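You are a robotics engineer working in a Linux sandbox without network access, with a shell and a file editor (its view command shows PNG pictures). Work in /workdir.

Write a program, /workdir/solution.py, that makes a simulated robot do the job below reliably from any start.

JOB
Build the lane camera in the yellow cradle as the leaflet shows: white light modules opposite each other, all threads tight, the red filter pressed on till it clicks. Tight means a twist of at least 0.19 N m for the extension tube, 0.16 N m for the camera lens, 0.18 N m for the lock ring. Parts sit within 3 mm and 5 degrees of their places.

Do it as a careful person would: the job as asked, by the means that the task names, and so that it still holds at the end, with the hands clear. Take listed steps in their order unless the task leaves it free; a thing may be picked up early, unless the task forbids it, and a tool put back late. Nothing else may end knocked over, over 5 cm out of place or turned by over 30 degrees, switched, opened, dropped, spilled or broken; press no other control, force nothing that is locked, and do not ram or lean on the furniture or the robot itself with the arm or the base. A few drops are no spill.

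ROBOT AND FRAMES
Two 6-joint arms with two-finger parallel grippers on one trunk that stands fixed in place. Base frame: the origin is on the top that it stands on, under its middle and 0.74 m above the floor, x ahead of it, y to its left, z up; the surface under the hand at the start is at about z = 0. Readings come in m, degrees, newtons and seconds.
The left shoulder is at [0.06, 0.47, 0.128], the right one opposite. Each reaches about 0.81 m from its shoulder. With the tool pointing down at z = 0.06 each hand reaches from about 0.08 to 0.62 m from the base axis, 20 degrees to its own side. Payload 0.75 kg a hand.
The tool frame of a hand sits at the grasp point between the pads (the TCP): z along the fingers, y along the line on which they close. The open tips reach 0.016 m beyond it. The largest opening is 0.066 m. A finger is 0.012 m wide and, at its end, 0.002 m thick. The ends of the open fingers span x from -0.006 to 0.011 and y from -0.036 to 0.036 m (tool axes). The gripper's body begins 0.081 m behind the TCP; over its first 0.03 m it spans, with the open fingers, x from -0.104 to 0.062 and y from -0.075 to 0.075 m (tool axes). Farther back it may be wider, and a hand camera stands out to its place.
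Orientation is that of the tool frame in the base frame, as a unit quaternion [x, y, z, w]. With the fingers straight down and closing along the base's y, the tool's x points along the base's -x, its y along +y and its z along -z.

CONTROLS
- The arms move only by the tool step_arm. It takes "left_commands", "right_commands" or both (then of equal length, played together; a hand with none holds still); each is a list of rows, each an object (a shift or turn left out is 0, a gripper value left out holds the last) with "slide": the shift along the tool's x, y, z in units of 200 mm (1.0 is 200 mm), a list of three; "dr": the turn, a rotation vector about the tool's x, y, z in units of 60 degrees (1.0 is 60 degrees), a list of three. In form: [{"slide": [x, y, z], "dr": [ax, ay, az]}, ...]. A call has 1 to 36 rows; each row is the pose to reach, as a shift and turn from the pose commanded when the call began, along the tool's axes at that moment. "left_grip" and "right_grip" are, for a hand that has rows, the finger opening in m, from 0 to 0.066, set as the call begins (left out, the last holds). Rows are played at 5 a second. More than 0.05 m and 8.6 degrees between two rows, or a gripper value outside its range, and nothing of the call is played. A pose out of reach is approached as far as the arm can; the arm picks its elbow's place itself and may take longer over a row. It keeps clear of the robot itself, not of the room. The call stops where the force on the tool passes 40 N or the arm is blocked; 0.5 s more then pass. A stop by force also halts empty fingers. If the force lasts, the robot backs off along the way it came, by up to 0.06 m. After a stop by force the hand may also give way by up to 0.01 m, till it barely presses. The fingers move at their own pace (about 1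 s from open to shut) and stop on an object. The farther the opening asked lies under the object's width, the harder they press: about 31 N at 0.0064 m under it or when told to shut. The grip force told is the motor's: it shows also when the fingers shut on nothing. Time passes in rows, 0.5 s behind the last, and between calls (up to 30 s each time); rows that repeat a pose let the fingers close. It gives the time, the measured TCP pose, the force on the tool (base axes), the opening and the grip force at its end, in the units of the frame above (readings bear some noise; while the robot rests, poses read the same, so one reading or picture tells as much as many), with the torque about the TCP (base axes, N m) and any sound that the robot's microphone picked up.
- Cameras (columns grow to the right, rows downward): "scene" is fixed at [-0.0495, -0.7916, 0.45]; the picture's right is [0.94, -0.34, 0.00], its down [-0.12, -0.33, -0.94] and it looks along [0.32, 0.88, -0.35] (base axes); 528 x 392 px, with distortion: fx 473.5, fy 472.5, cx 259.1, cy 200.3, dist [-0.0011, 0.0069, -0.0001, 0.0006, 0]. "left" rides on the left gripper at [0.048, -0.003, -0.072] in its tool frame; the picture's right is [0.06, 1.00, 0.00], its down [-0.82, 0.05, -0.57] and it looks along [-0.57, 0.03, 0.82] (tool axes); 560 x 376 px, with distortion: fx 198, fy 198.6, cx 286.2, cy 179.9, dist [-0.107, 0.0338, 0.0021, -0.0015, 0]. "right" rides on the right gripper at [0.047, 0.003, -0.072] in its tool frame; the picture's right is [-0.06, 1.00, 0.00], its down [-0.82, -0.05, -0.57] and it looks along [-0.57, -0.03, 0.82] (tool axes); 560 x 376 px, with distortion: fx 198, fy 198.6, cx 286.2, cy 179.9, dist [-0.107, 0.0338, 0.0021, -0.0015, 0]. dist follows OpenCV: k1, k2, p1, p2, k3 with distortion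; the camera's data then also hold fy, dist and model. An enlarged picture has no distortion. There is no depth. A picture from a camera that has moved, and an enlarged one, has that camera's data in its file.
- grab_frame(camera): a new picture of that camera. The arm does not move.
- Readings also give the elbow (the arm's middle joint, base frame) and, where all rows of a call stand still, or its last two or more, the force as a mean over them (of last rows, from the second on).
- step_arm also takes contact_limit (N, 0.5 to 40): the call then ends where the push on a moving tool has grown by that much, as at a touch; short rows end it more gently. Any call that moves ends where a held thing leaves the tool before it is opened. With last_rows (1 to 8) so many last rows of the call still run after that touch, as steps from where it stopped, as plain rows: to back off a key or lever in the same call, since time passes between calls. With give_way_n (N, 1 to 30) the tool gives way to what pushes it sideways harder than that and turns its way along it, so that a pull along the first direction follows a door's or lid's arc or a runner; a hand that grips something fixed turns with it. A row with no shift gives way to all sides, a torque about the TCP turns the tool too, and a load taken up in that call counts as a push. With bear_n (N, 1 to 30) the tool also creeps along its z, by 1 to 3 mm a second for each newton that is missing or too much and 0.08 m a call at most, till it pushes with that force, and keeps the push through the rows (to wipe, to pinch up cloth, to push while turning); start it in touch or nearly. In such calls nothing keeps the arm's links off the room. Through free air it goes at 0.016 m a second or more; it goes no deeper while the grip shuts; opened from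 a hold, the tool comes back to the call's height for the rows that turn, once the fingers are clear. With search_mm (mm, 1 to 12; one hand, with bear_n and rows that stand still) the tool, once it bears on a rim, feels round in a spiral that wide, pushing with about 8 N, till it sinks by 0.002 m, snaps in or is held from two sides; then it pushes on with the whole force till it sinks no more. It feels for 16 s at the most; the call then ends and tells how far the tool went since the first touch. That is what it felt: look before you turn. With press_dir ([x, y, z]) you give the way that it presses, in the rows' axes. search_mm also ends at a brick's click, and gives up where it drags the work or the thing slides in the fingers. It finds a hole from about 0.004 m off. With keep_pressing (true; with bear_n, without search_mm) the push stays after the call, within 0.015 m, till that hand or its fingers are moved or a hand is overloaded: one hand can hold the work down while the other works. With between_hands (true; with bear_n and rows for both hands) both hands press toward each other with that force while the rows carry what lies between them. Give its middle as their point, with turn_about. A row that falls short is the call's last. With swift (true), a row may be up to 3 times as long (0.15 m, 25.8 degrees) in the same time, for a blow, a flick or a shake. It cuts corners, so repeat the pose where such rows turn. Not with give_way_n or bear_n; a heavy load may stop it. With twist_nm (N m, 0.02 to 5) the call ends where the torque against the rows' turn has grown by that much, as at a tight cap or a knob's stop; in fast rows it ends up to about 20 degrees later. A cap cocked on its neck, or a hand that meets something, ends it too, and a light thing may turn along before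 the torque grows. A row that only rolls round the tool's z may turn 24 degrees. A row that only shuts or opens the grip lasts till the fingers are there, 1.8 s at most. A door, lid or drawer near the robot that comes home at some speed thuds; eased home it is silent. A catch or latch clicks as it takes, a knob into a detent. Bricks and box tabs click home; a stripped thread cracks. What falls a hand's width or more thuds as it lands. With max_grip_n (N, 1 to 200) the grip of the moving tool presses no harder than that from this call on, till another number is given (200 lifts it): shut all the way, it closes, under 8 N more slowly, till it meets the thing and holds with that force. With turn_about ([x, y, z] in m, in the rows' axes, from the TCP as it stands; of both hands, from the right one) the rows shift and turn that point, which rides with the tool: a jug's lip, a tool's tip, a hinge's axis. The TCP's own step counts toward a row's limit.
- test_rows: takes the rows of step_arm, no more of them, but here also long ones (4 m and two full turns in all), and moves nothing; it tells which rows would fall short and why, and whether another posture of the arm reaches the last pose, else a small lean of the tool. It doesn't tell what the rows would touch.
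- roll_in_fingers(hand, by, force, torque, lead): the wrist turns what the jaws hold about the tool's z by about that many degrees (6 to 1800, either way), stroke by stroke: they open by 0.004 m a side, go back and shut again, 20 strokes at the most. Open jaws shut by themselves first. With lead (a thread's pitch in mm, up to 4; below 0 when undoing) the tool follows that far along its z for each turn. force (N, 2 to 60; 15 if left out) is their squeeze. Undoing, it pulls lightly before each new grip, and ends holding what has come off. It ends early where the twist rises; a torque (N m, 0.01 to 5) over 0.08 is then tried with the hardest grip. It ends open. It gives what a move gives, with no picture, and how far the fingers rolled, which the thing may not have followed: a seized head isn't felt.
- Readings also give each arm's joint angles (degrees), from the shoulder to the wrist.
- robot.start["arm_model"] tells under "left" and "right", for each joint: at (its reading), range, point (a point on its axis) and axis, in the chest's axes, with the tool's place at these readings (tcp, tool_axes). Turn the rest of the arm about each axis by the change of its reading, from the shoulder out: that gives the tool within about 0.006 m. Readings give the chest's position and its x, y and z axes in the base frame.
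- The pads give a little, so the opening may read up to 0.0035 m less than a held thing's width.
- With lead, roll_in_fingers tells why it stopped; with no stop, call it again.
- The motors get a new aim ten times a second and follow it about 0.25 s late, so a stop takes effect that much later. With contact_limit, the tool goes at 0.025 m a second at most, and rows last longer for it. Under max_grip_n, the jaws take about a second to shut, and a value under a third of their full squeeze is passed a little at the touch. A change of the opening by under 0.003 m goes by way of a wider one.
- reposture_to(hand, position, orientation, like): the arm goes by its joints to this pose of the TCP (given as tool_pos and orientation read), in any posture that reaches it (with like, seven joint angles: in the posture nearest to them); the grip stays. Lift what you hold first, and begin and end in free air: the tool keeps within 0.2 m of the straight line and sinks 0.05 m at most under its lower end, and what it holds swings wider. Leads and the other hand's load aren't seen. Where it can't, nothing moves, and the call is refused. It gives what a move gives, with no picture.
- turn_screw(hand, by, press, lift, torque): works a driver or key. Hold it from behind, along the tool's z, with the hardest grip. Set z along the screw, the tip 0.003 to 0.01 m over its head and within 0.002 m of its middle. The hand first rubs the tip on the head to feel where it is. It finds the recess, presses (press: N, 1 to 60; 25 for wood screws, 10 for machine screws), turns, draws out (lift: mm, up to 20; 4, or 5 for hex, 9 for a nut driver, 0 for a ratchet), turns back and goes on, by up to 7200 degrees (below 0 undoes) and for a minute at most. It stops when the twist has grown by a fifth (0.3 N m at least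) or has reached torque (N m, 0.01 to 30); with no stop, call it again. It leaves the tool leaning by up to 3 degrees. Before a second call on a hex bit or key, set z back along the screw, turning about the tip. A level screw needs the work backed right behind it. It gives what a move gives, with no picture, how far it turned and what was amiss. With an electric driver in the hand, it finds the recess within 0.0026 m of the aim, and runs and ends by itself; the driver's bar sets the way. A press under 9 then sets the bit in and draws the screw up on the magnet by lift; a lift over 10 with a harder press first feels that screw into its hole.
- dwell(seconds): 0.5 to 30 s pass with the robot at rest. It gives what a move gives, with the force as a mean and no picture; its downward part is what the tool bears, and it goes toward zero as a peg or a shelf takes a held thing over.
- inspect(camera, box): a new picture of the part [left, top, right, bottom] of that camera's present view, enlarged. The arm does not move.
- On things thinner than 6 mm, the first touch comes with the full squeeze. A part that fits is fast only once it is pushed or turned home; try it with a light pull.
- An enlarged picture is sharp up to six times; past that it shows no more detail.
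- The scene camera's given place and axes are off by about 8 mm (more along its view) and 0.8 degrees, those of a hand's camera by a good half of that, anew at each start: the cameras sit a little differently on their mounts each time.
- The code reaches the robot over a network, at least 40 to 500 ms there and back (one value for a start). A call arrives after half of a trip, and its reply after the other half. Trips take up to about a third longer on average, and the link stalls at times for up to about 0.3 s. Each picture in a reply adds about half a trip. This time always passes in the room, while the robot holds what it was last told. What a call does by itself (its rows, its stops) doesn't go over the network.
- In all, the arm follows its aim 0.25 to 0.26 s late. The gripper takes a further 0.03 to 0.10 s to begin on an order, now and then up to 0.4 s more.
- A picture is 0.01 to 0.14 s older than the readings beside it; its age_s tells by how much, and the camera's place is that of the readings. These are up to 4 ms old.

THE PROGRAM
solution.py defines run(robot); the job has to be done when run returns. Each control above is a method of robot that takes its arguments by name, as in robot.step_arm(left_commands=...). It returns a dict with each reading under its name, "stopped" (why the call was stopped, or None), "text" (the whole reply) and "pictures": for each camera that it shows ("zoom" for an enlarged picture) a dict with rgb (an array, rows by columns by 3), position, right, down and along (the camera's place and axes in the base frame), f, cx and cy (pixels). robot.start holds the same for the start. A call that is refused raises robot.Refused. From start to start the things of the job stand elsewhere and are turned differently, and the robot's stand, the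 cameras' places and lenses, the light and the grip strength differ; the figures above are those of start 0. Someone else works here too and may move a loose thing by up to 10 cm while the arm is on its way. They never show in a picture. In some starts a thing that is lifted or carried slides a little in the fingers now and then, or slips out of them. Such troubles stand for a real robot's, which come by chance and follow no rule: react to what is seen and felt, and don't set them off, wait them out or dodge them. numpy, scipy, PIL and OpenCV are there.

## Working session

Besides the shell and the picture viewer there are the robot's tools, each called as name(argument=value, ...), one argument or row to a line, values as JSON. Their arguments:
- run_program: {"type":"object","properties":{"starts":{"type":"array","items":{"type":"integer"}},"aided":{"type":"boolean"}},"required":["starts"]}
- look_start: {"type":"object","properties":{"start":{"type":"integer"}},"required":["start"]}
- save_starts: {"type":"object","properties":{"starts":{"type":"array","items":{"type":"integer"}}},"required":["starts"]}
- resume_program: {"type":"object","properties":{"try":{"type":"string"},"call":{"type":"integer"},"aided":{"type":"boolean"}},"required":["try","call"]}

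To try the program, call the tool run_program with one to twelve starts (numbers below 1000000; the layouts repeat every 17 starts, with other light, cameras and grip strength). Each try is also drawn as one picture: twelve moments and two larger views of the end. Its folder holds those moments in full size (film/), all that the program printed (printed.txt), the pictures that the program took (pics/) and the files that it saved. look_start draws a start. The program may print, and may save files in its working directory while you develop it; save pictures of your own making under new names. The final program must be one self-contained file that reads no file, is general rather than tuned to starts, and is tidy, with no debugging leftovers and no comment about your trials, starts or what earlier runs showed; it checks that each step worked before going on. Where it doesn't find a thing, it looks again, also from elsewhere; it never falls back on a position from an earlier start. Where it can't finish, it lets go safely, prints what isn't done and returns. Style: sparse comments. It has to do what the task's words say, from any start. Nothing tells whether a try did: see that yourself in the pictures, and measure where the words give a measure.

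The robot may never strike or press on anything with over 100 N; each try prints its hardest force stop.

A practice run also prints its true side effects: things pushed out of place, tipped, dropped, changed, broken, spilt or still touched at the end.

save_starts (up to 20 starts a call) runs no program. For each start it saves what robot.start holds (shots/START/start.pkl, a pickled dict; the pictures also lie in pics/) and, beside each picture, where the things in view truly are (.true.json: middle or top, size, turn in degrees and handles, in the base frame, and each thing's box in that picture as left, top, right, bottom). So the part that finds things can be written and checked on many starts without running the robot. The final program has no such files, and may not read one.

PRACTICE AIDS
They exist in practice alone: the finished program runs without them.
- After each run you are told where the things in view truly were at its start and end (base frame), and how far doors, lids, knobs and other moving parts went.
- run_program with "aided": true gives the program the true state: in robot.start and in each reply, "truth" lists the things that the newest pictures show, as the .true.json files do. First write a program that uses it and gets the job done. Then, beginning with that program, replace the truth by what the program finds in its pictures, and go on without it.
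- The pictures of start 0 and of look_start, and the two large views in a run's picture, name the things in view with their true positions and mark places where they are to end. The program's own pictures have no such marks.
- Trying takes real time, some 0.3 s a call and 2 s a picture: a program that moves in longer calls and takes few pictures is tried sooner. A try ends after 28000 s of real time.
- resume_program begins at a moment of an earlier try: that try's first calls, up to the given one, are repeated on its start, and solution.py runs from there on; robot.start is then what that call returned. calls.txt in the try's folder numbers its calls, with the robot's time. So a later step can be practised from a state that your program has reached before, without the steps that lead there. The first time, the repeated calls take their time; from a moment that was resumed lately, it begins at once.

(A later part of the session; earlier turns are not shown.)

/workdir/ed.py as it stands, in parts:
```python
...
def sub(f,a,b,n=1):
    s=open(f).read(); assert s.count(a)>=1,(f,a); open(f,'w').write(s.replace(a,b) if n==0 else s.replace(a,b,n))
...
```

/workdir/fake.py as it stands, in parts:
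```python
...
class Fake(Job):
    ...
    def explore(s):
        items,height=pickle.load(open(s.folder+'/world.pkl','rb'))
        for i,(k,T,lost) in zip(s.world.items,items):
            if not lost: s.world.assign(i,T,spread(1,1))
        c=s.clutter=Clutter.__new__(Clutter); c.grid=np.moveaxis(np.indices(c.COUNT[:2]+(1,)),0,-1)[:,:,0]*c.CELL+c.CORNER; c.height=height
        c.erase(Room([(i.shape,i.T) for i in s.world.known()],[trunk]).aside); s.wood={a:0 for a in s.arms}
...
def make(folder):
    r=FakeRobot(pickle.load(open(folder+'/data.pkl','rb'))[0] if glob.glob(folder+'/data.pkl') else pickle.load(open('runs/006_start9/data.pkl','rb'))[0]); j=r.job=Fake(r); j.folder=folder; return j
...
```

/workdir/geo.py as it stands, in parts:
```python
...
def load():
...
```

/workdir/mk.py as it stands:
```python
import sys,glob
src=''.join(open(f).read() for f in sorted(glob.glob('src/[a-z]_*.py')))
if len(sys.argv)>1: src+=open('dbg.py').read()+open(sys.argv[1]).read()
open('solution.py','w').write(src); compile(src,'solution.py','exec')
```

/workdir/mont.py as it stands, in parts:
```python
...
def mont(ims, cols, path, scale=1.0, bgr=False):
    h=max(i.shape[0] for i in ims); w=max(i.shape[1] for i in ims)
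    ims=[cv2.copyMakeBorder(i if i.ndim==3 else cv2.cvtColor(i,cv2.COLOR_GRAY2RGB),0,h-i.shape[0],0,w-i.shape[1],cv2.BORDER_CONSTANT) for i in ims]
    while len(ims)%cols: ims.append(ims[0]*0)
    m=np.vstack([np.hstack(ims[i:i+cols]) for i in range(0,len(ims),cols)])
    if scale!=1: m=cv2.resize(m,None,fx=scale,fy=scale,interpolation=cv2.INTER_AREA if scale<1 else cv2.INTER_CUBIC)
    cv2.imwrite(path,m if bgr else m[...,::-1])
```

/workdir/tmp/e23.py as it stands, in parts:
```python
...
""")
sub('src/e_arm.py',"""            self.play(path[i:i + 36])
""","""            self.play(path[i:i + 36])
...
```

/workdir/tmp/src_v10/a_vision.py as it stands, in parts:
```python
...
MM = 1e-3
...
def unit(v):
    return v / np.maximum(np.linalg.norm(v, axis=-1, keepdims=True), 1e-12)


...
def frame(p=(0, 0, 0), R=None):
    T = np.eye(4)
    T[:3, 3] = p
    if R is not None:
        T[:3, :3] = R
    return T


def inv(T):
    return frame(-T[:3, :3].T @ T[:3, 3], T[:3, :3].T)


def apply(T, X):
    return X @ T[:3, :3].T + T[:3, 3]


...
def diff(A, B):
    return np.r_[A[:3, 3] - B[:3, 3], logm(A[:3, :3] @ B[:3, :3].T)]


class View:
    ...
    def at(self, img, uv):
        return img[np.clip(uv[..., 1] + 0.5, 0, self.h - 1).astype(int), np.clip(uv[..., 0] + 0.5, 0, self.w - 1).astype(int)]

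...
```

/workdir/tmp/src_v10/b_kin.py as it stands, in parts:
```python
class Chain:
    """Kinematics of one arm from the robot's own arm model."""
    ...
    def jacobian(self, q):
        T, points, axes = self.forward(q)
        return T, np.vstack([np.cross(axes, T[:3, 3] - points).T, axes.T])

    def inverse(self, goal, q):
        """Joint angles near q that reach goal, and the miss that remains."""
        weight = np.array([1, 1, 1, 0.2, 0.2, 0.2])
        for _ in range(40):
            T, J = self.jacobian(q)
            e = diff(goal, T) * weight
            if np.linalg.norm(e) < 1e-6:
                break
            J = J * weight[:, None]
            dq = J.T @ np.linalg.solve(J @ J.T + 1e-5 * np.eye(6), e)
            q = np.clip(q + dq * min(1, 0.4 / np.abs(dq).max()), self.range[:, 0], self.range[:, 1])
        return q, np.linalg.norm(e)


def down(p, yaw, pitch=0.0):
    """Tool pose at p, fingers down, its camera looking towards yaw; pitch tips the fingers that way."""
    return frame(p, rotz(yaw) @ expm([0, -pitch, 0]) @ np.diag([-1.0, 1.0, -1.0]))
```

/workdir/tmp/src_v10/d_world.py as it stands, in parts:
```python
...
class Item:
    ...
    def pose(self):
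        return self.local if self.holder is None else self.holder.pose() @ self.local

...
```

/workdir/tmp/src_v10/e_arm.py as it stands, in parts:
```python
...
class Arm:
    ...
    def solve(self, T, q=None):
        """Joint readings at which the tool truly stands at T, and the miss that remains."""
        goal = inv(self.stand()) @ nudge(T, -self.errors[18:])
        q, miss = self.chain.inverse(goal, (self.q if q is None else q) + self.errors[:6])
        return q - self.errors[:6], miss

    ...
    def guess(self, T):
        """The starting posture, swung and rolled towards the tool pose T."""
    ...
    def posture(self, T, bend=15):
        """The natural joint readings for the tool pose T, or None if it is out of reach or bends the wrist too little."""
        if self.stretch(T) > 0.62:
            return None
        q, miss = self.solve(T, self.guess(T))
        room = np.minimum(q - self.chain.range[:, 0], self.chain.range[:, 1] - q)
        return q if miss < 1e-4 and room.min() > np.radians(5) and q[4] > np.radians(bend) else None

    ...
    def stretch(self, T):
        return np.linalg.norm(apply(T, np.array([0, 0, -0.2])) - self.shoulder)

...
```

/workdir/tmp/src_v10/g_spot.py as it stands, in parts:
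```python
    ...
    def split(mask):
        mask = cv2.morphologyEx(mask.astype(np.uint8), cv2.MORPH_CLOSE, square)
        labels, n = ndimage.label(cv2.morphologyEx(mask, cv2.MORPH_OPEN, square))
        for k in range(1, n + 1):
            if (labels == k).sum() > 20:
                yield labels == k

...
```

View /workdir/runs/024_start207/film.png

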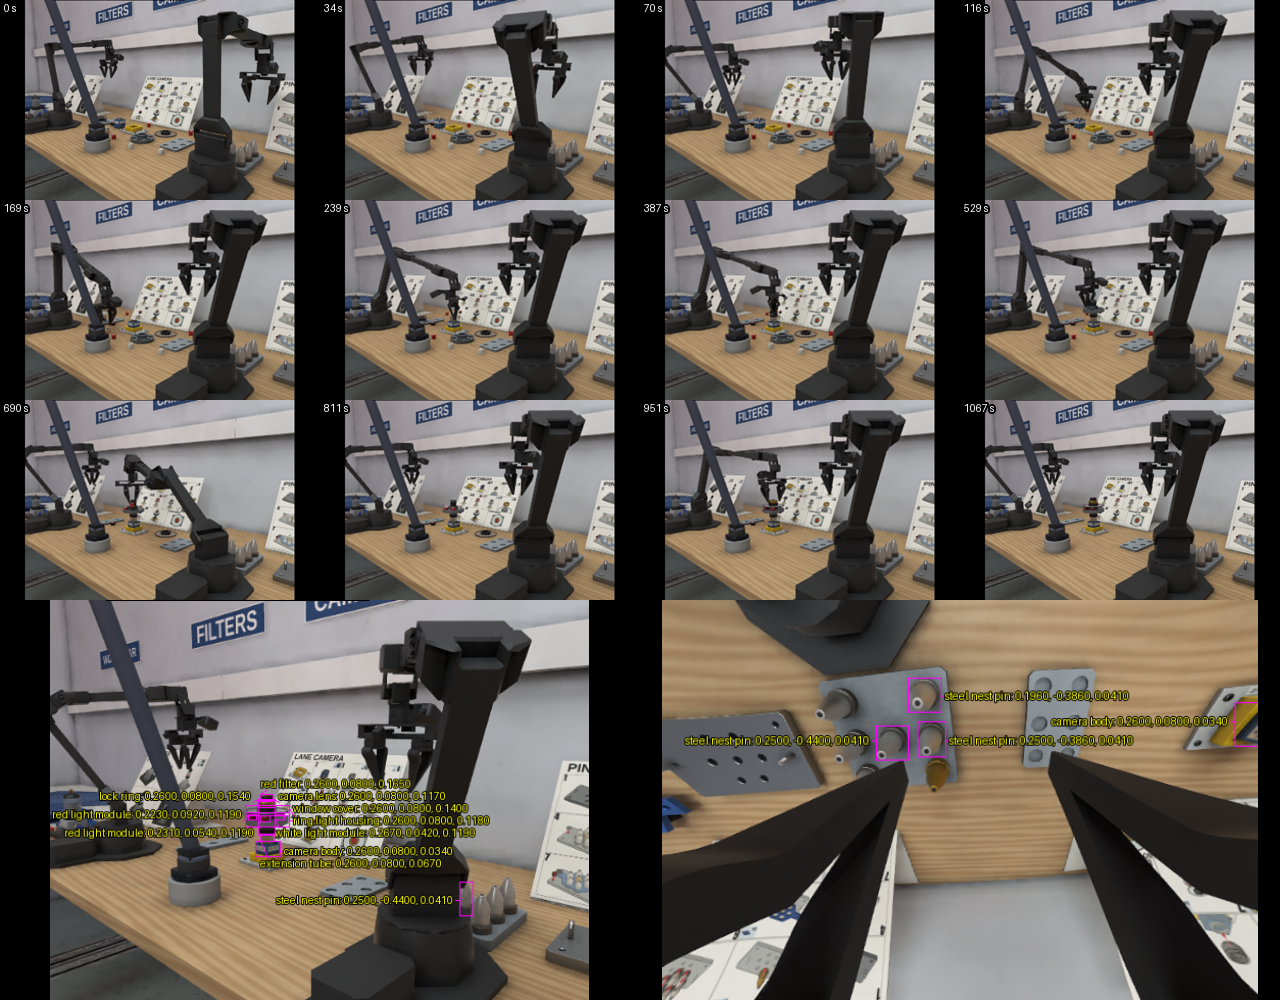

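```bash
cd /workdir; ls runs/024_start207/pics | wc -l; ls runs/024_start207/pics | tail -150 | tr '\n' ' '; awk '$2>600 && $2<860' runs/024_start207/calls.txt | awk '{printf "%s:%s:%s ",$1,$2,substr($4,1,2)}'; cat mont.py
```

```text
440
450_zoom.json 450_zoom.png 452_zoom.json 452_zoom.png 456_zoom.json 456_zoom.png 459_right.json 459_right.png 460_zoom.json 460_zoom.png 464_zoom.json 464_zoom.png 465_zoom.json 465_zoom.png 468_right.json 468_right.png 469_zoom.json 469_zoom.png 474_zoom.json 474_zoom.png 478_zoom.json 478_zoom.png 480_zoom.json 480_zoom.png 482_zoom.json 482_zoom.png 487_zoom.json 487_zoom.png 489_left.json 489_left.png 490_zoom.json 490_zoom.png 493_left.json 493_left.png 495_left.json 495_left.png 497_left.json 497_left.png 500_zoom.json 500_zoom.png 503_zoom.json 503_zoom.png 505_zoom.json 505_zoom.png 507_zoom.json 507_zoom.png 511_zoom.json 511_zoom.png 514_left.json 514_left.png 515_zoom.json 515_zoom.png 520_zoom.json 520_zoom.png 523_zoom.json 523_zoom.png 525_zoom.json 525_zoom.png 527_zoom.json 527_zoom.png 531_zoom.json 531_zoom.png 533_left.json 533_left.png 534_zoom.json 534_zoom.png 536_zoom.json 536_zoom.png 538_zoom.json 538_zoom.png 541_zoom.json 541_zoom.png 544_zoom.json 544_zoom.png 549_zoom.json 549_zoom.png 551_zoom.json 551_zoom.png 553_zoom.json 553_zoom.png 557_zoom.json 557_zoom.png 559_right.json 559_right.png 560_zoom.json 560_zoom.png 565_zoom.json 565_zoom.png 569_zoom.json 569_zoom.png 571_zoom.json 571_zoom.png 573_zoom.json 573_zoom.png 579_zoom.json 579_zoom.png 581_left.json 581_left.png 582_zoom.json 582_zoom.png 585_zoom.json 585_zoom.png 587_zoom.json 587_zoom.png 591_zoom.json 591_zoom.png 594_zoom.json 594_zoom.png 598_zoom.json 598_zoom.png 600_zoom.json 600_zoom.png 602_zoom.json 602_zoom.png 606_zoom.json 606_zoom.png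 609_left.json 609_left.png 610_zoom.json 610_zoom.png 612_zoom.json 612_zoom.png 615_zoom.json 615_zoom.png 617_zoom.json 617_zoom.png 619_zoom.json 619_zoom.png 670_zoom.json 670_zoom.png 673_zoom.json 673_zoom.png 675_zoom.json 675_zoom.png 677_zoom.json 677_zoom.png 681_zoom.json 681_zoom.png 683_left.json 683_left.png 684_zoom.json 684_zoom.png 686_zoom.json 686_zoom.png 689_zoom.json 689_zoom.png 693_zoom.json 693_zoom.png 696_zoom.json 696_zoom.png 351:601.1:st 352:601.3:in 353:603.0:st 354:603.2:in 355:605.2:st 356:605.4:in 357:607.1:st 358:608.6:st 359:609.9:st 360:610.1:in 361:617.0:st 362:617.2:gr 363:618.1:in 364:619.9:st 365:620.1:gr 366:622.0:st 367:622.2:gr 368:625.4:st 369:625.6:gr 370:627.5:st 371:628.8:st 372:629.0:in 373:630.5:st 374:637.9:st 375:638.1:in 376:639.9:st 377:640.1:in 378:641.8:st 379:642.1:in 380:643.8:st 381:645.3:st 382:646.6:st 383:646.8:in 384:654.1:st 385:654.4:gr 386:655.1:in 387:656.9:st 388:657.1:in 389:658.9:st 390:659.1:in 391:661.0:st 392:664.1:st 393:664.4:in 394:666.1:st 395:667.5:st 396:667.7:in 397:672.6:st 398:673.5:st 399:676.8:st 400:677.1:in 401:678.8:st 402:679.0:in 403:680.7:st 404:681.0:in 405:682.6:st 406:684.2:st 407:685.5:st 408:685.7:in 409:690.1:st 410:690.4:gr 411:691.2:in 412:693.3:st 413:694.8:st 414:696.4:st 415:696.6:in 416:697.0:in 417:698.3:st 418:701.7:st 419:702.0:gr 420:702.5:in 421:704.5:st 422:706.5:st 423:708.0:st 424:709.4:st 425:709.6:in 426:714.4:st 427:715.3:st 428:720.9:st 429:721.1:in 430:722.9:st 431:723.1:in 432:724.9:st 433:725.1:in 434:726.9:st 435:728.6:st 436:730.0:st 437:730.2:in 438:734.0:st 439:734.2:gr 440:735.1:in 441:737.1:st 442:738.6:st 443:738.8:gr 444:740.8:st 445:741.0:gr 446:744.4:st 447:744.6:gr 448:746.5:st 449:747.8:st 450:748.0:in 451:749.7:st 452:752.6:st 453:752.9:in 454:754.6:st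 455:754.8:in 456:756.5:st 457:756.7:in 458:758.4:st 459:760.0:st 460:761.3:st 461:761.5:in 462:765.9:st 463:766.1:gr 464:766.6:in 465:768.3:st 466:770.9:st 467:772.4:st 468:773.7:st 469:774.0:in 470:775.1:st 471:778.0:st 472:778.3:in 473:780.0:st 474:780.2:in 475:781.9:st 476:782.2:in 477:783.9:st 478:785.4:st 479:786.7:st 480:787.0:in 481:791.5:st 482:791.7:gr 483:792.4:in 484:794.3:st 485:794.6:in 486:796.4:st 487:796.6:in 488:798.7:st 489:801.8:st 490:802.0:in 491:803.9:st 492:805.2:st 493:805.4:in 494:811.3:st 495:812.6:st 496:816.2:st 497:816.4:in 498:818.1:st 499:818.4:in 500:820.1:st 501:820.4:in 502:822.1:st 503:823.6:st 504:824.9:st 505:825.1:in 506:829.1:st 507:829.3:gr 508:829.9:in 509:831.7:st 510:833.9:st 511:835.4:st 512:836.7:st 513:836.9:in 514:841.3:st 515:842.7:st 516:848.5:st 517:848.7:in 518:850.4:st 519:850.6:in 520:852.3:st 521:852.6:in 522:854.3:st 523:855.8:st 524:857.5:st 525:858.8:st 526:859.1:in import numpy as np, cv2
def mont(ims, cols, path, scale=1.0, bgr=False):
    h=max(i.shape[0] for i in ims); w=max(i.shape[1] for i in ims)
    ims=[cv2.copyMakeBorder(i if i.ndim==3 else cv2.cvtColor(i,cv2.COLOR_GRAY2RGB),0,h-i.shape[0],0,w-i.shape[1],cv2.BORDER_CONSTANT) for i in ims]
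    while len(ims)%cols: ims.append(ims[0]*0)
    m=np.vstack([np.hstack(ims[i:i+cols]) for i in range(0,len(ims),cols)])
    if scale!=1: m=cv2.resize(m,None,fx=scale,fy=scale,interpolation=cv2.INTER_AREA if scale<1 else cv2.INTER_CUBIC)
    cv2.imwrite(path,m if bgr else m[...,::-1])
```

```bash
cd /workdir; cat > mp.py <<'E'
import cv2,sys,glob
from mont import mont
d=sys.argv[1]; ims=[]
fs=sorted(glob.glob(f'runs/{d}/pics/*.png'))
a,b=int(sys.argv[2]),int(sys.argv[3])
for f in fs:
    n=f.split('/')[-1][:-4]
    if a<=int(n.split('_')[0])<=b and 'scene' not in n:
        im=cv2.imread(f); im=cv2.resize((255*(im/255.)**.7).astype('uint8'),(560,376)); cv2.putText(im,n,(5,25),0,1,(0,255,255),2); ims.append(im)
c=2 if len(ims)<5 else 3 if len(ims)<10 else 4 if len(ims)<17 else 6
mont(ims,c,'tmp/a.png',min(1,2.6/c),bgr=True)
E
python3 mp.py 024_start207 435 500; cat runs/024_start207/pics/464_zoom.json | head -c 600
```

```text
{"position": [0.1984, 0.0213, 0.2085], "right": [-0.6641, 0.7414, -0.0968], "down": [0.6236, 0.6206, 0.4755], "along": [0.4126, 0.2554, -0.8744], "f": 865.1, "cx": 234.6, "cy": 300.1, "age_s": 0.021}
```

View /workdir/tmp/a.png

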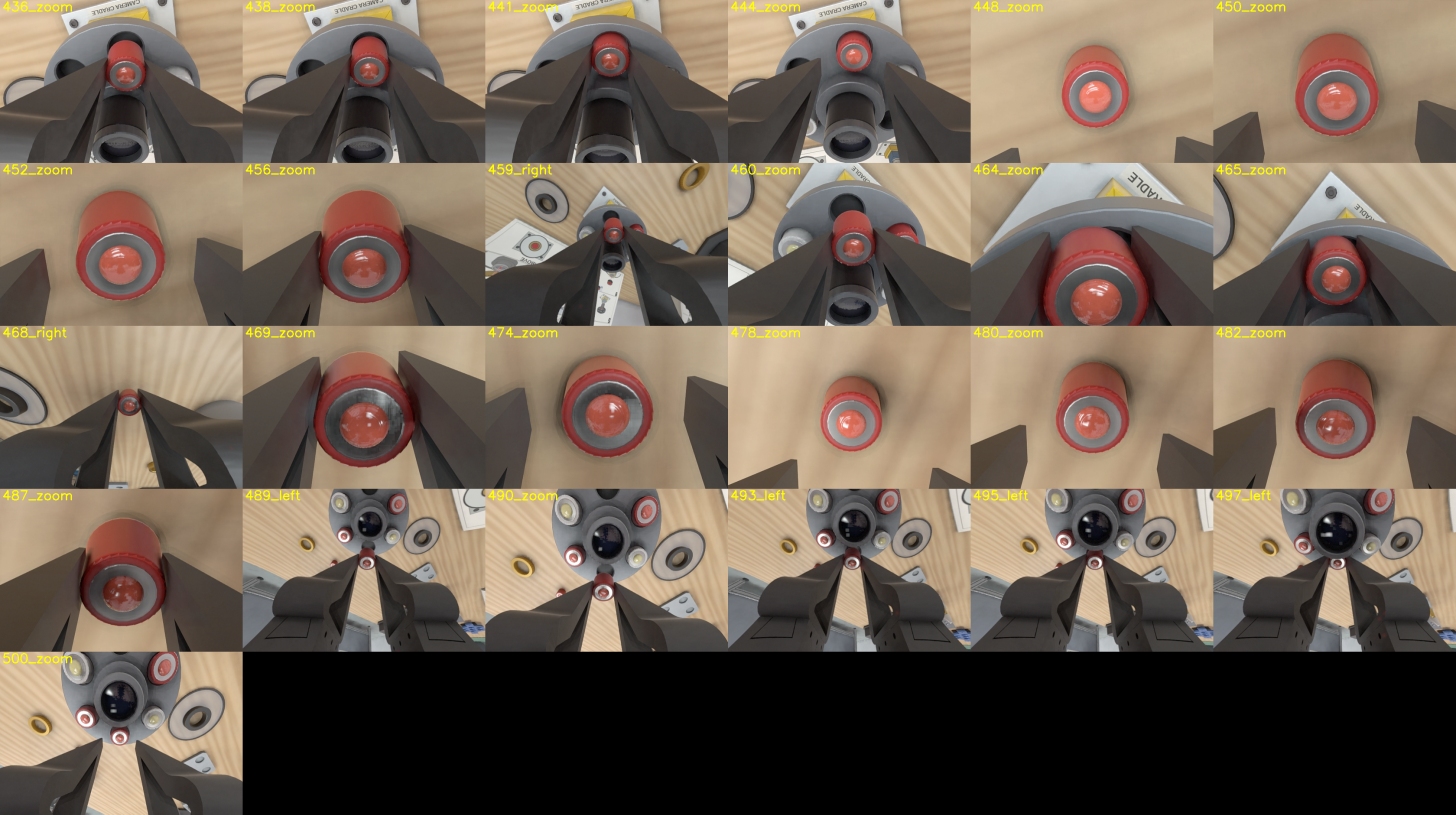

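```bash
cd /workdir; python3 - <<'E'
import json,glob,numpy as np
np.set_printoptions(precision=1,suppress=True)
for f in sorted(glob.glob('runs/024_start207/pics/*.json')):
    n=int(f.split('/')[-1].split('_')[0])
    if 428<=n<=469:
        d=json.load(open(f)); 
        print(f.split('/')[-1],np.array(d['position'])*1e3,d['along'],d['right'],round(d['f']))
E
python3 mp.py 024_start207 459 465
```

```text
430_zoom.json [161.3  48.6 117.9] [-0.5705, 0.1114, -0.8137] [-0.2039, -0.9789, 0.0088] 962
433_left.json [181.7 102.9 249.5] [0.5353, -0.1604, -0.8293] [0.2489, 0.9681, -0.0267] 198
434_zoom.json [181.7 102.9 249.6] [0.5354, -0.1607, -0.8291] [0.2488, 0.9682, -0.0271] 487
436_zoom.json [182.4 101.5 224.4] [0.5476, -0.1533, -0.8226] [0.2407, 0.9704, -0.0206] 447
438_zoom.json [181.9 100.8 220.2] [0.5478, -0.1451, -0.8239] [0.2333, 0.9723, -0.0161] 443
441_zoom.json [180.9 100.5 210. ] [0.5462, -0.148, -0.8244] [0.2403, 0.9705, -0.0151] 430
444_zoom.json [180.8  99.3 233.5] [0.5414, -0.1388, -0.8293] [0.2382, 0.9712, -0.0071] 461
448_zoom.json [ 360.9 -153.3  148.3] [0.5556, -0.1895, -0.8096] [0.2773, 0.9601, -0.0345] 944
450_zoom.json [ 358.8 -153.9  120.3] [0.5719, -0.1756, -0.8013] [0.2622, 0.9647, -0.0243] 959
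452_zoom.json [ 359.4 -153.8  107.6] [0.5649, -0.1752, -0.8064] [0.2684, 0.9631, -0.0212] 916
456_zoom.json [ 360.1 -153.9  114.1] [0.5566, -0.1886, -0.8091] [0.2705, 0.9619, -0.0381] 872
459_right.json [197.3  27.1 233.4] [0.4479, 0.366, -0.8158] [-0.67, 0.7415, -0.0352] 198
460_zoom.json [197.4  27.2 233.6] [0.4481, 0.3667, -0.8153] [-0.6699, 0.7416, -0.0348] 423
464_zoom.json [198.4  21.3 208.5] [0.4126, 0.2554, -0.8744] [-0.6641, 0.7414, -0.0968] 865
465_zoom.json [198.4  21.4 208.6] [0.4126, 0.2555, -0.8744] [-0.6641, 0.7414, -0.0967] 500
468_right.json [ 148.  -116.1  121.8] [0.0318, 0.4922, -0.8699] [-0.9993, 0.0011, -0.0359] 198
469_zoom.json [ 148.  -116.2  121.7] [0.0317, 0.492, -0.87] [-0.9993, 0.0011, -0.0358] 836
```

View /workdir/tmp/a.png

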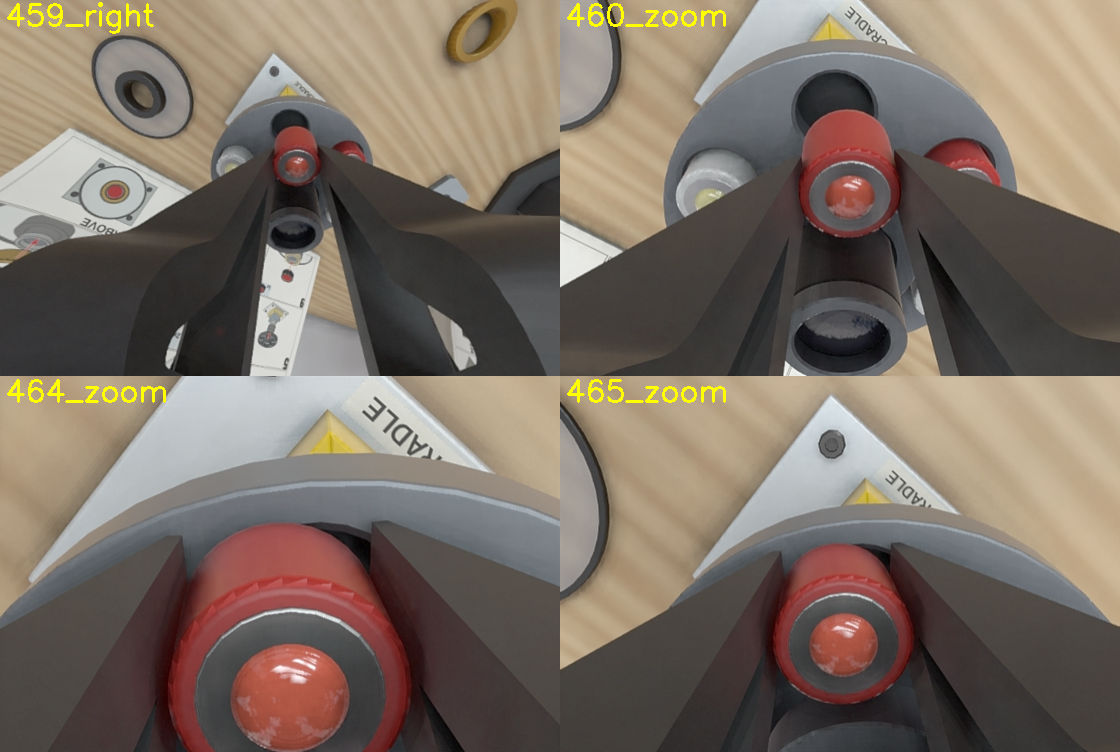

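```bash
cd /workdir; export OMP_NUM_THREADS=1 OPENBLAS_NUM_THREADS=1; cat > tmp/t5.py <<'E'
import sys; sys.argv=['x']
exec(open('fake.py').read().split("if __name__")[0])
import json
np.set_printoptions(precision=1,suppress=True,linewidth=200)
j=make('runs/020_start37'); j.explore(); arm=j.arms[1]
print(np.degrees(arm.chain.range).T)
def tool(n):
    d=json.load(open(f'runs/024_start207/pics/{n}_zoom.json')); R=np.array([d['right'],d['down'],d['along']]).T
    return frame(d['position'],Rot.from_matrix(R).as_matrix())@inv(arm.nominal_mount)
for n in (460,464):
    T=tool(n); q,miss=arm.solve(T,arm.guess(T)); print(n,T[:3,3]*1e3,T[:3,2]*100,np.degrees(q),miss,arm.stretch(T))
T=tool(460); q0=arm.solve(T,arm.guess(T))[0]; out=unit((T[:3,3]-arm.shoulder)*[1,1,0])
for d in range(0,30,2):
    G=frame(out*d*MM)@T; q,miss=arm.solve(G,q0); print(d,round(arm.stretch(G),4),np.degrees(q),round(miss*1e3,1),diff(arm.pose(q),G)*[1e3,1e3,1e3,57,57,57])
E
python3 tmp/t5.py
```

```text
[[-175. -104.    2. -175. -105. -175.]
 [ 175.   70.  178.  175.  126.  175.]]
460 [234.1  57.4 163. ] [  2.6  -2.2 -99.9] [ 72.4  53.4  16.5  -1.9 110.9  26.1] 2.0981710958500646e-07 0.6052643344026226
464 [232.   41.9 133.1] [ -2.2 -14.7 -98.9] [ 72.   54.9  19.9  -1.5 113.6  26.4] 6.457970427155683e-07 0.6041837886416711
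0 0.6053 [ 72.4  53.4  16.5  -1.9 110.9  26.1] 0.0 [-0. -0. -0.  0. -0.  0.]
2 0.6071 [ 72.4  53.5  16.4  -1.9 110.8  26.1] 1.2 [-0.4 -1.3 -0.6  0.1 -0.   0. ]
4 0.609 [ 72.4  55.3  12.6  -1.9 112.8  26. ] 32.0 [-1.  -2.9 -0.4  0.   0.  -0. ]
6 0.6108 [ 72.4  53.3  17.   -1.8 110.5  26.1] 28.6 [-1.7 -5.1 -1.5  0.1  0.  -0. ]
8 0.6126 [ 72.4  50.3  23.3  -1.8 107.2  26.2] 8.2 [-2.9 -8.7 -3.8  0.1  0.  -0. ]
10 0.6145 [ 72.4  55.8  12.2  -1.9 112.7  26. ] 17.2 [-2.5 -7.5 -3.3  0.   0.  -0. ]
12 0.6163 [ 72.4  49.6  24.9  -1.8 106.2  26.3] 12.3 [ -4.3 -12.7  -5.5   0.1   0.   -0. ]
14 0.6182 [ 72.4  49.7  24.9  -1.8 106.1  26.3] 14.1 [ -4.8 -14.4  -6.2   0.1   0.   -0. ]
16 0.62 [ 72.4  49.7  24.9  -1.8 106.   26.3] 15.9 [ -5.3 -16.   -6.9   0.1   0.   -0. ]
18 0.6219 [ 72.3  49.8  24.9  -1.8 105.9  26.3] 17.7 [ -5.9 -17.6  -7.6   0.1   0.   -0. ]
20 0.6237 [ 72.3  49.9  24.9  -1.7 105.9  26.3] 19.6 [ -6.4 -19.2  -8.2   0.1   0.   -0. ]
22 0.6256 [ 72.3  50.   24.9  -1.7 105.8  26.3] 21.4 [ -6.9 -20.8  -8.9   0.1   0.   -0. ]
24 0.6275 [ 72.3  50.   24.9  -1.7 105.7  26.3] 23.2 [ -7.5 -22.4  -9.5   0.1   0.1  -0. ]
26 0.6293 [ 72.3  50.1  24.9  -1.7 105.6  26.3] 25.1 [ -8.  -24.  -10.2   0.1   0.1  -0. ]
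28 0.6312 [ 72.3  50.2  24.9  -1.7 105.6  26.3] 26.9 [ -8.6 -25.7 -10.9   0.2   0.1  -0. ]
```

```bash
cd /workdir; export OMP_NUM_THREADS=1 OPENBLAS_NUM_THREADS=1; cat > tmp/t6.py <<'E'
import sys; sys.argv=['x']
exec(open('fake.py').read().split("if __name__")[0])
np.set_printoptions(precision=1,suppress=True,linewidth=200)
j=make('runs/020_start37'); j.explore(); arm=j.arms[1]
def mk(k,floor):
    def inverse(self, goal, q):
        weight = np.array([1, 1, 1, 0.2, 0.2, 0.2])
        for n in range(40):
            T, J = self.jacobian(q)
            e = diff(goal, T) * weight
            if np.linalg.norm(e) < 1e-6:
                break
            J = J * weight[:, None]
            dq = J.T @ np.linalg.solve(J @ J.T + (floor+k*np.linalg.norm(e)) * np.eye(6), e)
            q = np.clip(q + dq * min(1, 0.4 / np.abs(dq).max()), self.range[:, 0], self.range[:, 1])
        N.append(n)
        return q, np.linalg.norm(e)
    return inverse
rng=np.random.default_rng(0)
goals=[down([rng.uniform(.05,.6),rng.uniform(-.5,.15),rng.uniform(0,.3)],rng.uniform(-3.14,3.14),rng.choice([0,0,rng.uniform(-.9,.9)])) for _ in range(1500)]
near=[]
while len(near)<300:
    T=down([rng.uniform(.05,.6),rng.uniform(-.5,.15),rng.uniform(0,.3)],rng.uniform(-3.14,3.14))
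    if .585<arm.stretch(T)<.602 and arm.posture(T) is not None: near.append((arm.posture(T),frame(rng.normal(0,.008,3))@T))
ref=None
for k,floor in ((0,1e-5),(.05,1e-6),(.1,1e-6),(.15,1e-6),(.25,1e-6)):
    Chain.inverse=mk(k,floor); N=[]
    qs=[arm.posture(T,0) for T in goals]; n1=np.mean(N); ref=ref or qs
    same=sum((a is None)==(b is None) and (a is None or np.abs(a-b).max()<1e-2) for a,b in zip(qs,ref))
    lost=sum(a is None and b is not None for a,b in zip(qs,ref)); flip=sum(a is not None and a[2]<np.radians(16) for a in qs)
    N=[]; ex=[]; el=[]
    for q0,G in near:
        q,miss=arm.solve(G,q0); ex.append(np.linalg.norm(diff(arm.pose(q),G)[:3])-max(arm.stretch(G)-.6053,0)); el.append(np.degrees(q[2]))
    print(k,'iters',round(n1,1),'same',same,'lost',lost,'flip',flip,'reach',sum(a is not None for a in qs),'| excess mm',np.percentile(ex,[50,90,99,100])*1e3,'elbow min',min(el),np.mean(N))
E
python3 tmp/t6.py
```

```text
0 iters 8.4 same 1500 lost 0 flip 3 reach 1038 | excess mm [ 0.   0.  15.7 38.8] elbow min 2.0 5.933333333333334
0.05 iters 8.7 same 1496 lost 1 flip 4 reach 1040 | excess mm [0.  0.  0.  2.4] elbow min 11.244255045475475 6.09
0.1 iters 9.8 same 1495 lost 2 flip 4 reach 1039 | excess mm [0.  0.  0.  1.4] elbow min 11.244255045478127 6.62
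0.15 iters 11.1 same 1495 lost 2 flip 4 reach 1039 | excess mm [0.  0.  0.  0.9] elbow min 11.2442550456058 6.97
0.25 iters 13.5 same 1495 lost 2 flip 4 reach 1039 | excess mm [0.  0.  0.  0.4] elbow min 11.244266113297519 7.553333333333334
```

```bash
cd /workdir; export OMP_NUM_THREADS=1 OPENBLAS_NUM_THREADS=1; cat > tmp/e27.py <<'E'
exec(open('ed.py').read())
sub('src/b_kin.py','np.linalg.solve(J @ J.T + 1e-5 * np.eye(6), e)','np.linalg.solve(J @ J.T + (1e-6 + 0.1 * np.linalg.norm(e)) * np.eye(6), e)')
sub('src/e_arm.py','return np.linalg.norm(apply(T, np.array([0, 0, -0.2])) - self.shoulder)','return np.linalg.norm(apply(T, np.array([0, 0, -0.2])) - self.shoulder - self.errors[6:9] - self.errors[18:21])')
E
python3 tmp/e27.py; grep -n "def nudge" -A5 src/a_vision.py; python3 - <<'E'
import pickle,glob,numpy as np
import sys; sys.argv=['x']
exec(open('fake.py').read().split("if __name__")[0])
for f in ['runs/020_start37','runs/022_start105','runs/023_start129']:
    j=make(f)
    for arm in j.arms:
        r=[]
        for e in range(8,26):
            q=arm.chain.at.copy(); q[2]=np.radians(e); r.append(arm.stretch(arm.pose(q)))
        c=arm.chain
        print(f,arm.side,round(max(r),4),8+np.argmax(r),(apply(inv(c.tool),c.point[4])*1e3).round(1).tolist())
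E
```

```text
62:def nudge(T, d):
63-    """Shift a pose by d[:3] and turn it by d[3:] about its own origin, in the outer axes."""
64-    return frame(T[:3, 3] + d[:3], expm(d[3:]) @ T[:3, :3])
65-
66-
67-def diff(A, B):
runs/020_start37 left 0.6059 11 [-0.1, -0.1, -199.7]
runs/020_start37 right 0.6059 11 [-0.1, 0.0, -199.7]
runs/022_start105 left 0.6059 11 [-0.1, 0.0, -199.7]
runs/022_start105 right 0.606 11 [-0.1, -0.0, -199.7]
runs/023_start129 left 0.6059 11 [-0.1, 0.0, -199.7]
runs/023_start129 right 0.6058 11 [-0.1, 0.0, -199.8]
```

```bash
cd /workdir; for s in 200 201 206 207 208 211; do echo $s; cat runs/024_start$s/printed.txt; done | grep -c "not where"; cat exp_job.py; grep -h "is not where it was" -B3 runs/0{19,20}_*/log.txt | cut -c1-170 | head -60
```

```text
6

class Dev(DevBench,Job):
    def screw(s,arm,item,yaw):
        super().screw(arm,item,yaw); log('TURNED',round(np.degrees(item.turned)))
HARD=2600
TIME_LIMIT=2200
Job=Dev
_run=run
def run(robot):
    try: _run(robot)
    finally: pickle.dump((robot.start,LOG),open('data.pkl','wb')); print('cpu',round(time.process_time()))
t=1021 c534 PICK red[ 231.  -413.6  210.2] right cost0.0 yaw0 pitch15
  look 173 r red 0.28 [ 0.  0.  0.  0. -0.]  TRUE [0.272, 0.027] z0.108 yaw152 tilt0
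  look 174 r red 0.33 [-0.  0. -0. -0. -0.]  TRUE [0.272, 0.027] z0.108 yaw152 tilt0
!!!! pick Retry('the red light module is not where it was')
--
    settle x1 [-0.4 -0.2  0.3  0.  -0.1  0.6]
  look 135 r red 0.00 [0. 0. 0. 0. 0.]  TRUE [0.227, -0.112] z0.0 yaw-95 tilt0
  look 136 r red 0.00 [0. 0. 0. 0. 0.]  TRUE [0.227, -0.112] z0.0 yaw-95 tilt0
!!!! pick Retry('the red light module is not where it was')
--
    travel lack 1
  look 65 r housing 0.17 [0.  0.1 0.  0.  0. ]; cradle 0.94  TRUE [0.096, -0.065] z0.0 yaw171 tilt0
  look 66 r housing 0.05 [-0.1  0.  -0.   0.   0. ]; cradle 0.81  TRUE [0.073, -0.086] z0.0 yaw170 tilt0
!!!! pick Retry('the ring light housing is not where it was')
--
    settle x1 [ 0.9  1.1 -1.1  0.4  0.2  0.1]
  look 177 l ring 0.00 [0. 0. 0. 0. 0.]  TRUE [0.375, 0.181] z0.0 yaw-71 tilt0
  look 178 l ring 0.00 [0. 0. 0. 0. 0.]  TRUE [0.375, 0.181] z0.0 yaw-71 tilt0
!!!! pick Retry('the lock ring is not where it was')
```

```bash
cd /workdir; export OMP_NUM_THREADS=1 OPENBLAS_NUM_THREADS=1; (awk 'NR%4==1' tmp/worlds | xargs python3 fake.py > tmp/fa.txt 2>&1) & (awk 'NR%4==0' tmp/worlds | xargs python3 fake.py > tmp/fb.txt 2>&1); wait; grep -h "=====\|FAIL\|again\|^cpu\|Error\|MISS\|LONG" tmp/fa.txt tmp/fb.txt | paste -s -d' ' | sed 's/=====/\n/g'; python3 mk.py exp_job.py
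```

```text
 runs/019_start17 cpu 11 calls 308 clock 708 pics 161 
 runs/019_start23 cpu 10 calls 315 clock 693 pics 168 
 runs/019_start31 cpu 14 calls 336 clock 766 pics 175 
 runs/020_start18 cpu 10 calls 291 clock 639 pics 154 
 runs/020_start27 cpu 14 calls 348 clock 803 pics 182 
 runs/022_start102 cpu 10 calls 308 clock 705 pics 161 
 runs/022_start106 cpu 13 calls 345 clock 775 pics 182 
 runs/022_start110 cpu 13 calls 323 clock 750 pics 168 
 runs/023_start119 cpu 12 calls 308 clock 714 pics 161 
 runs/023_start124 cpu 11 calls 293 clock 670 pics 154 
 runs/023_start130 cpu 11 calls 309 clock 704 pics 161 
 runs/019_start21 cpu 12 calls 345 clock 770 pics 182 
 runs/019_start29 cpu 12 calls 322 clock 734 pics 168 
 runs/019_start47 cpu 10 calls 268 clock 607 pics 140 
 runs/020_start26 cpu 11 calls 296 clock 658 pics 154 
 runs/020_start47 cpu 10 calls 255 clock 570 pics 133 
 runs/022_start105 cpu 13 calls 307 clock 707 pics 161 
 runs/022_start109 cpu 10 calls 293 clock 645 pics 154 
 runs/022_start114 cpu 11 calls 322 clock 732 pics 168 
 runs/023_start123 cpu 13 calls 346 clock 775 pics 182 
 runs/023_start129 cpu 15 calls 347 clock 811 pics 182 
 runs/023_start135 cpu 14 calls 358 clock 820 pics 189
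```

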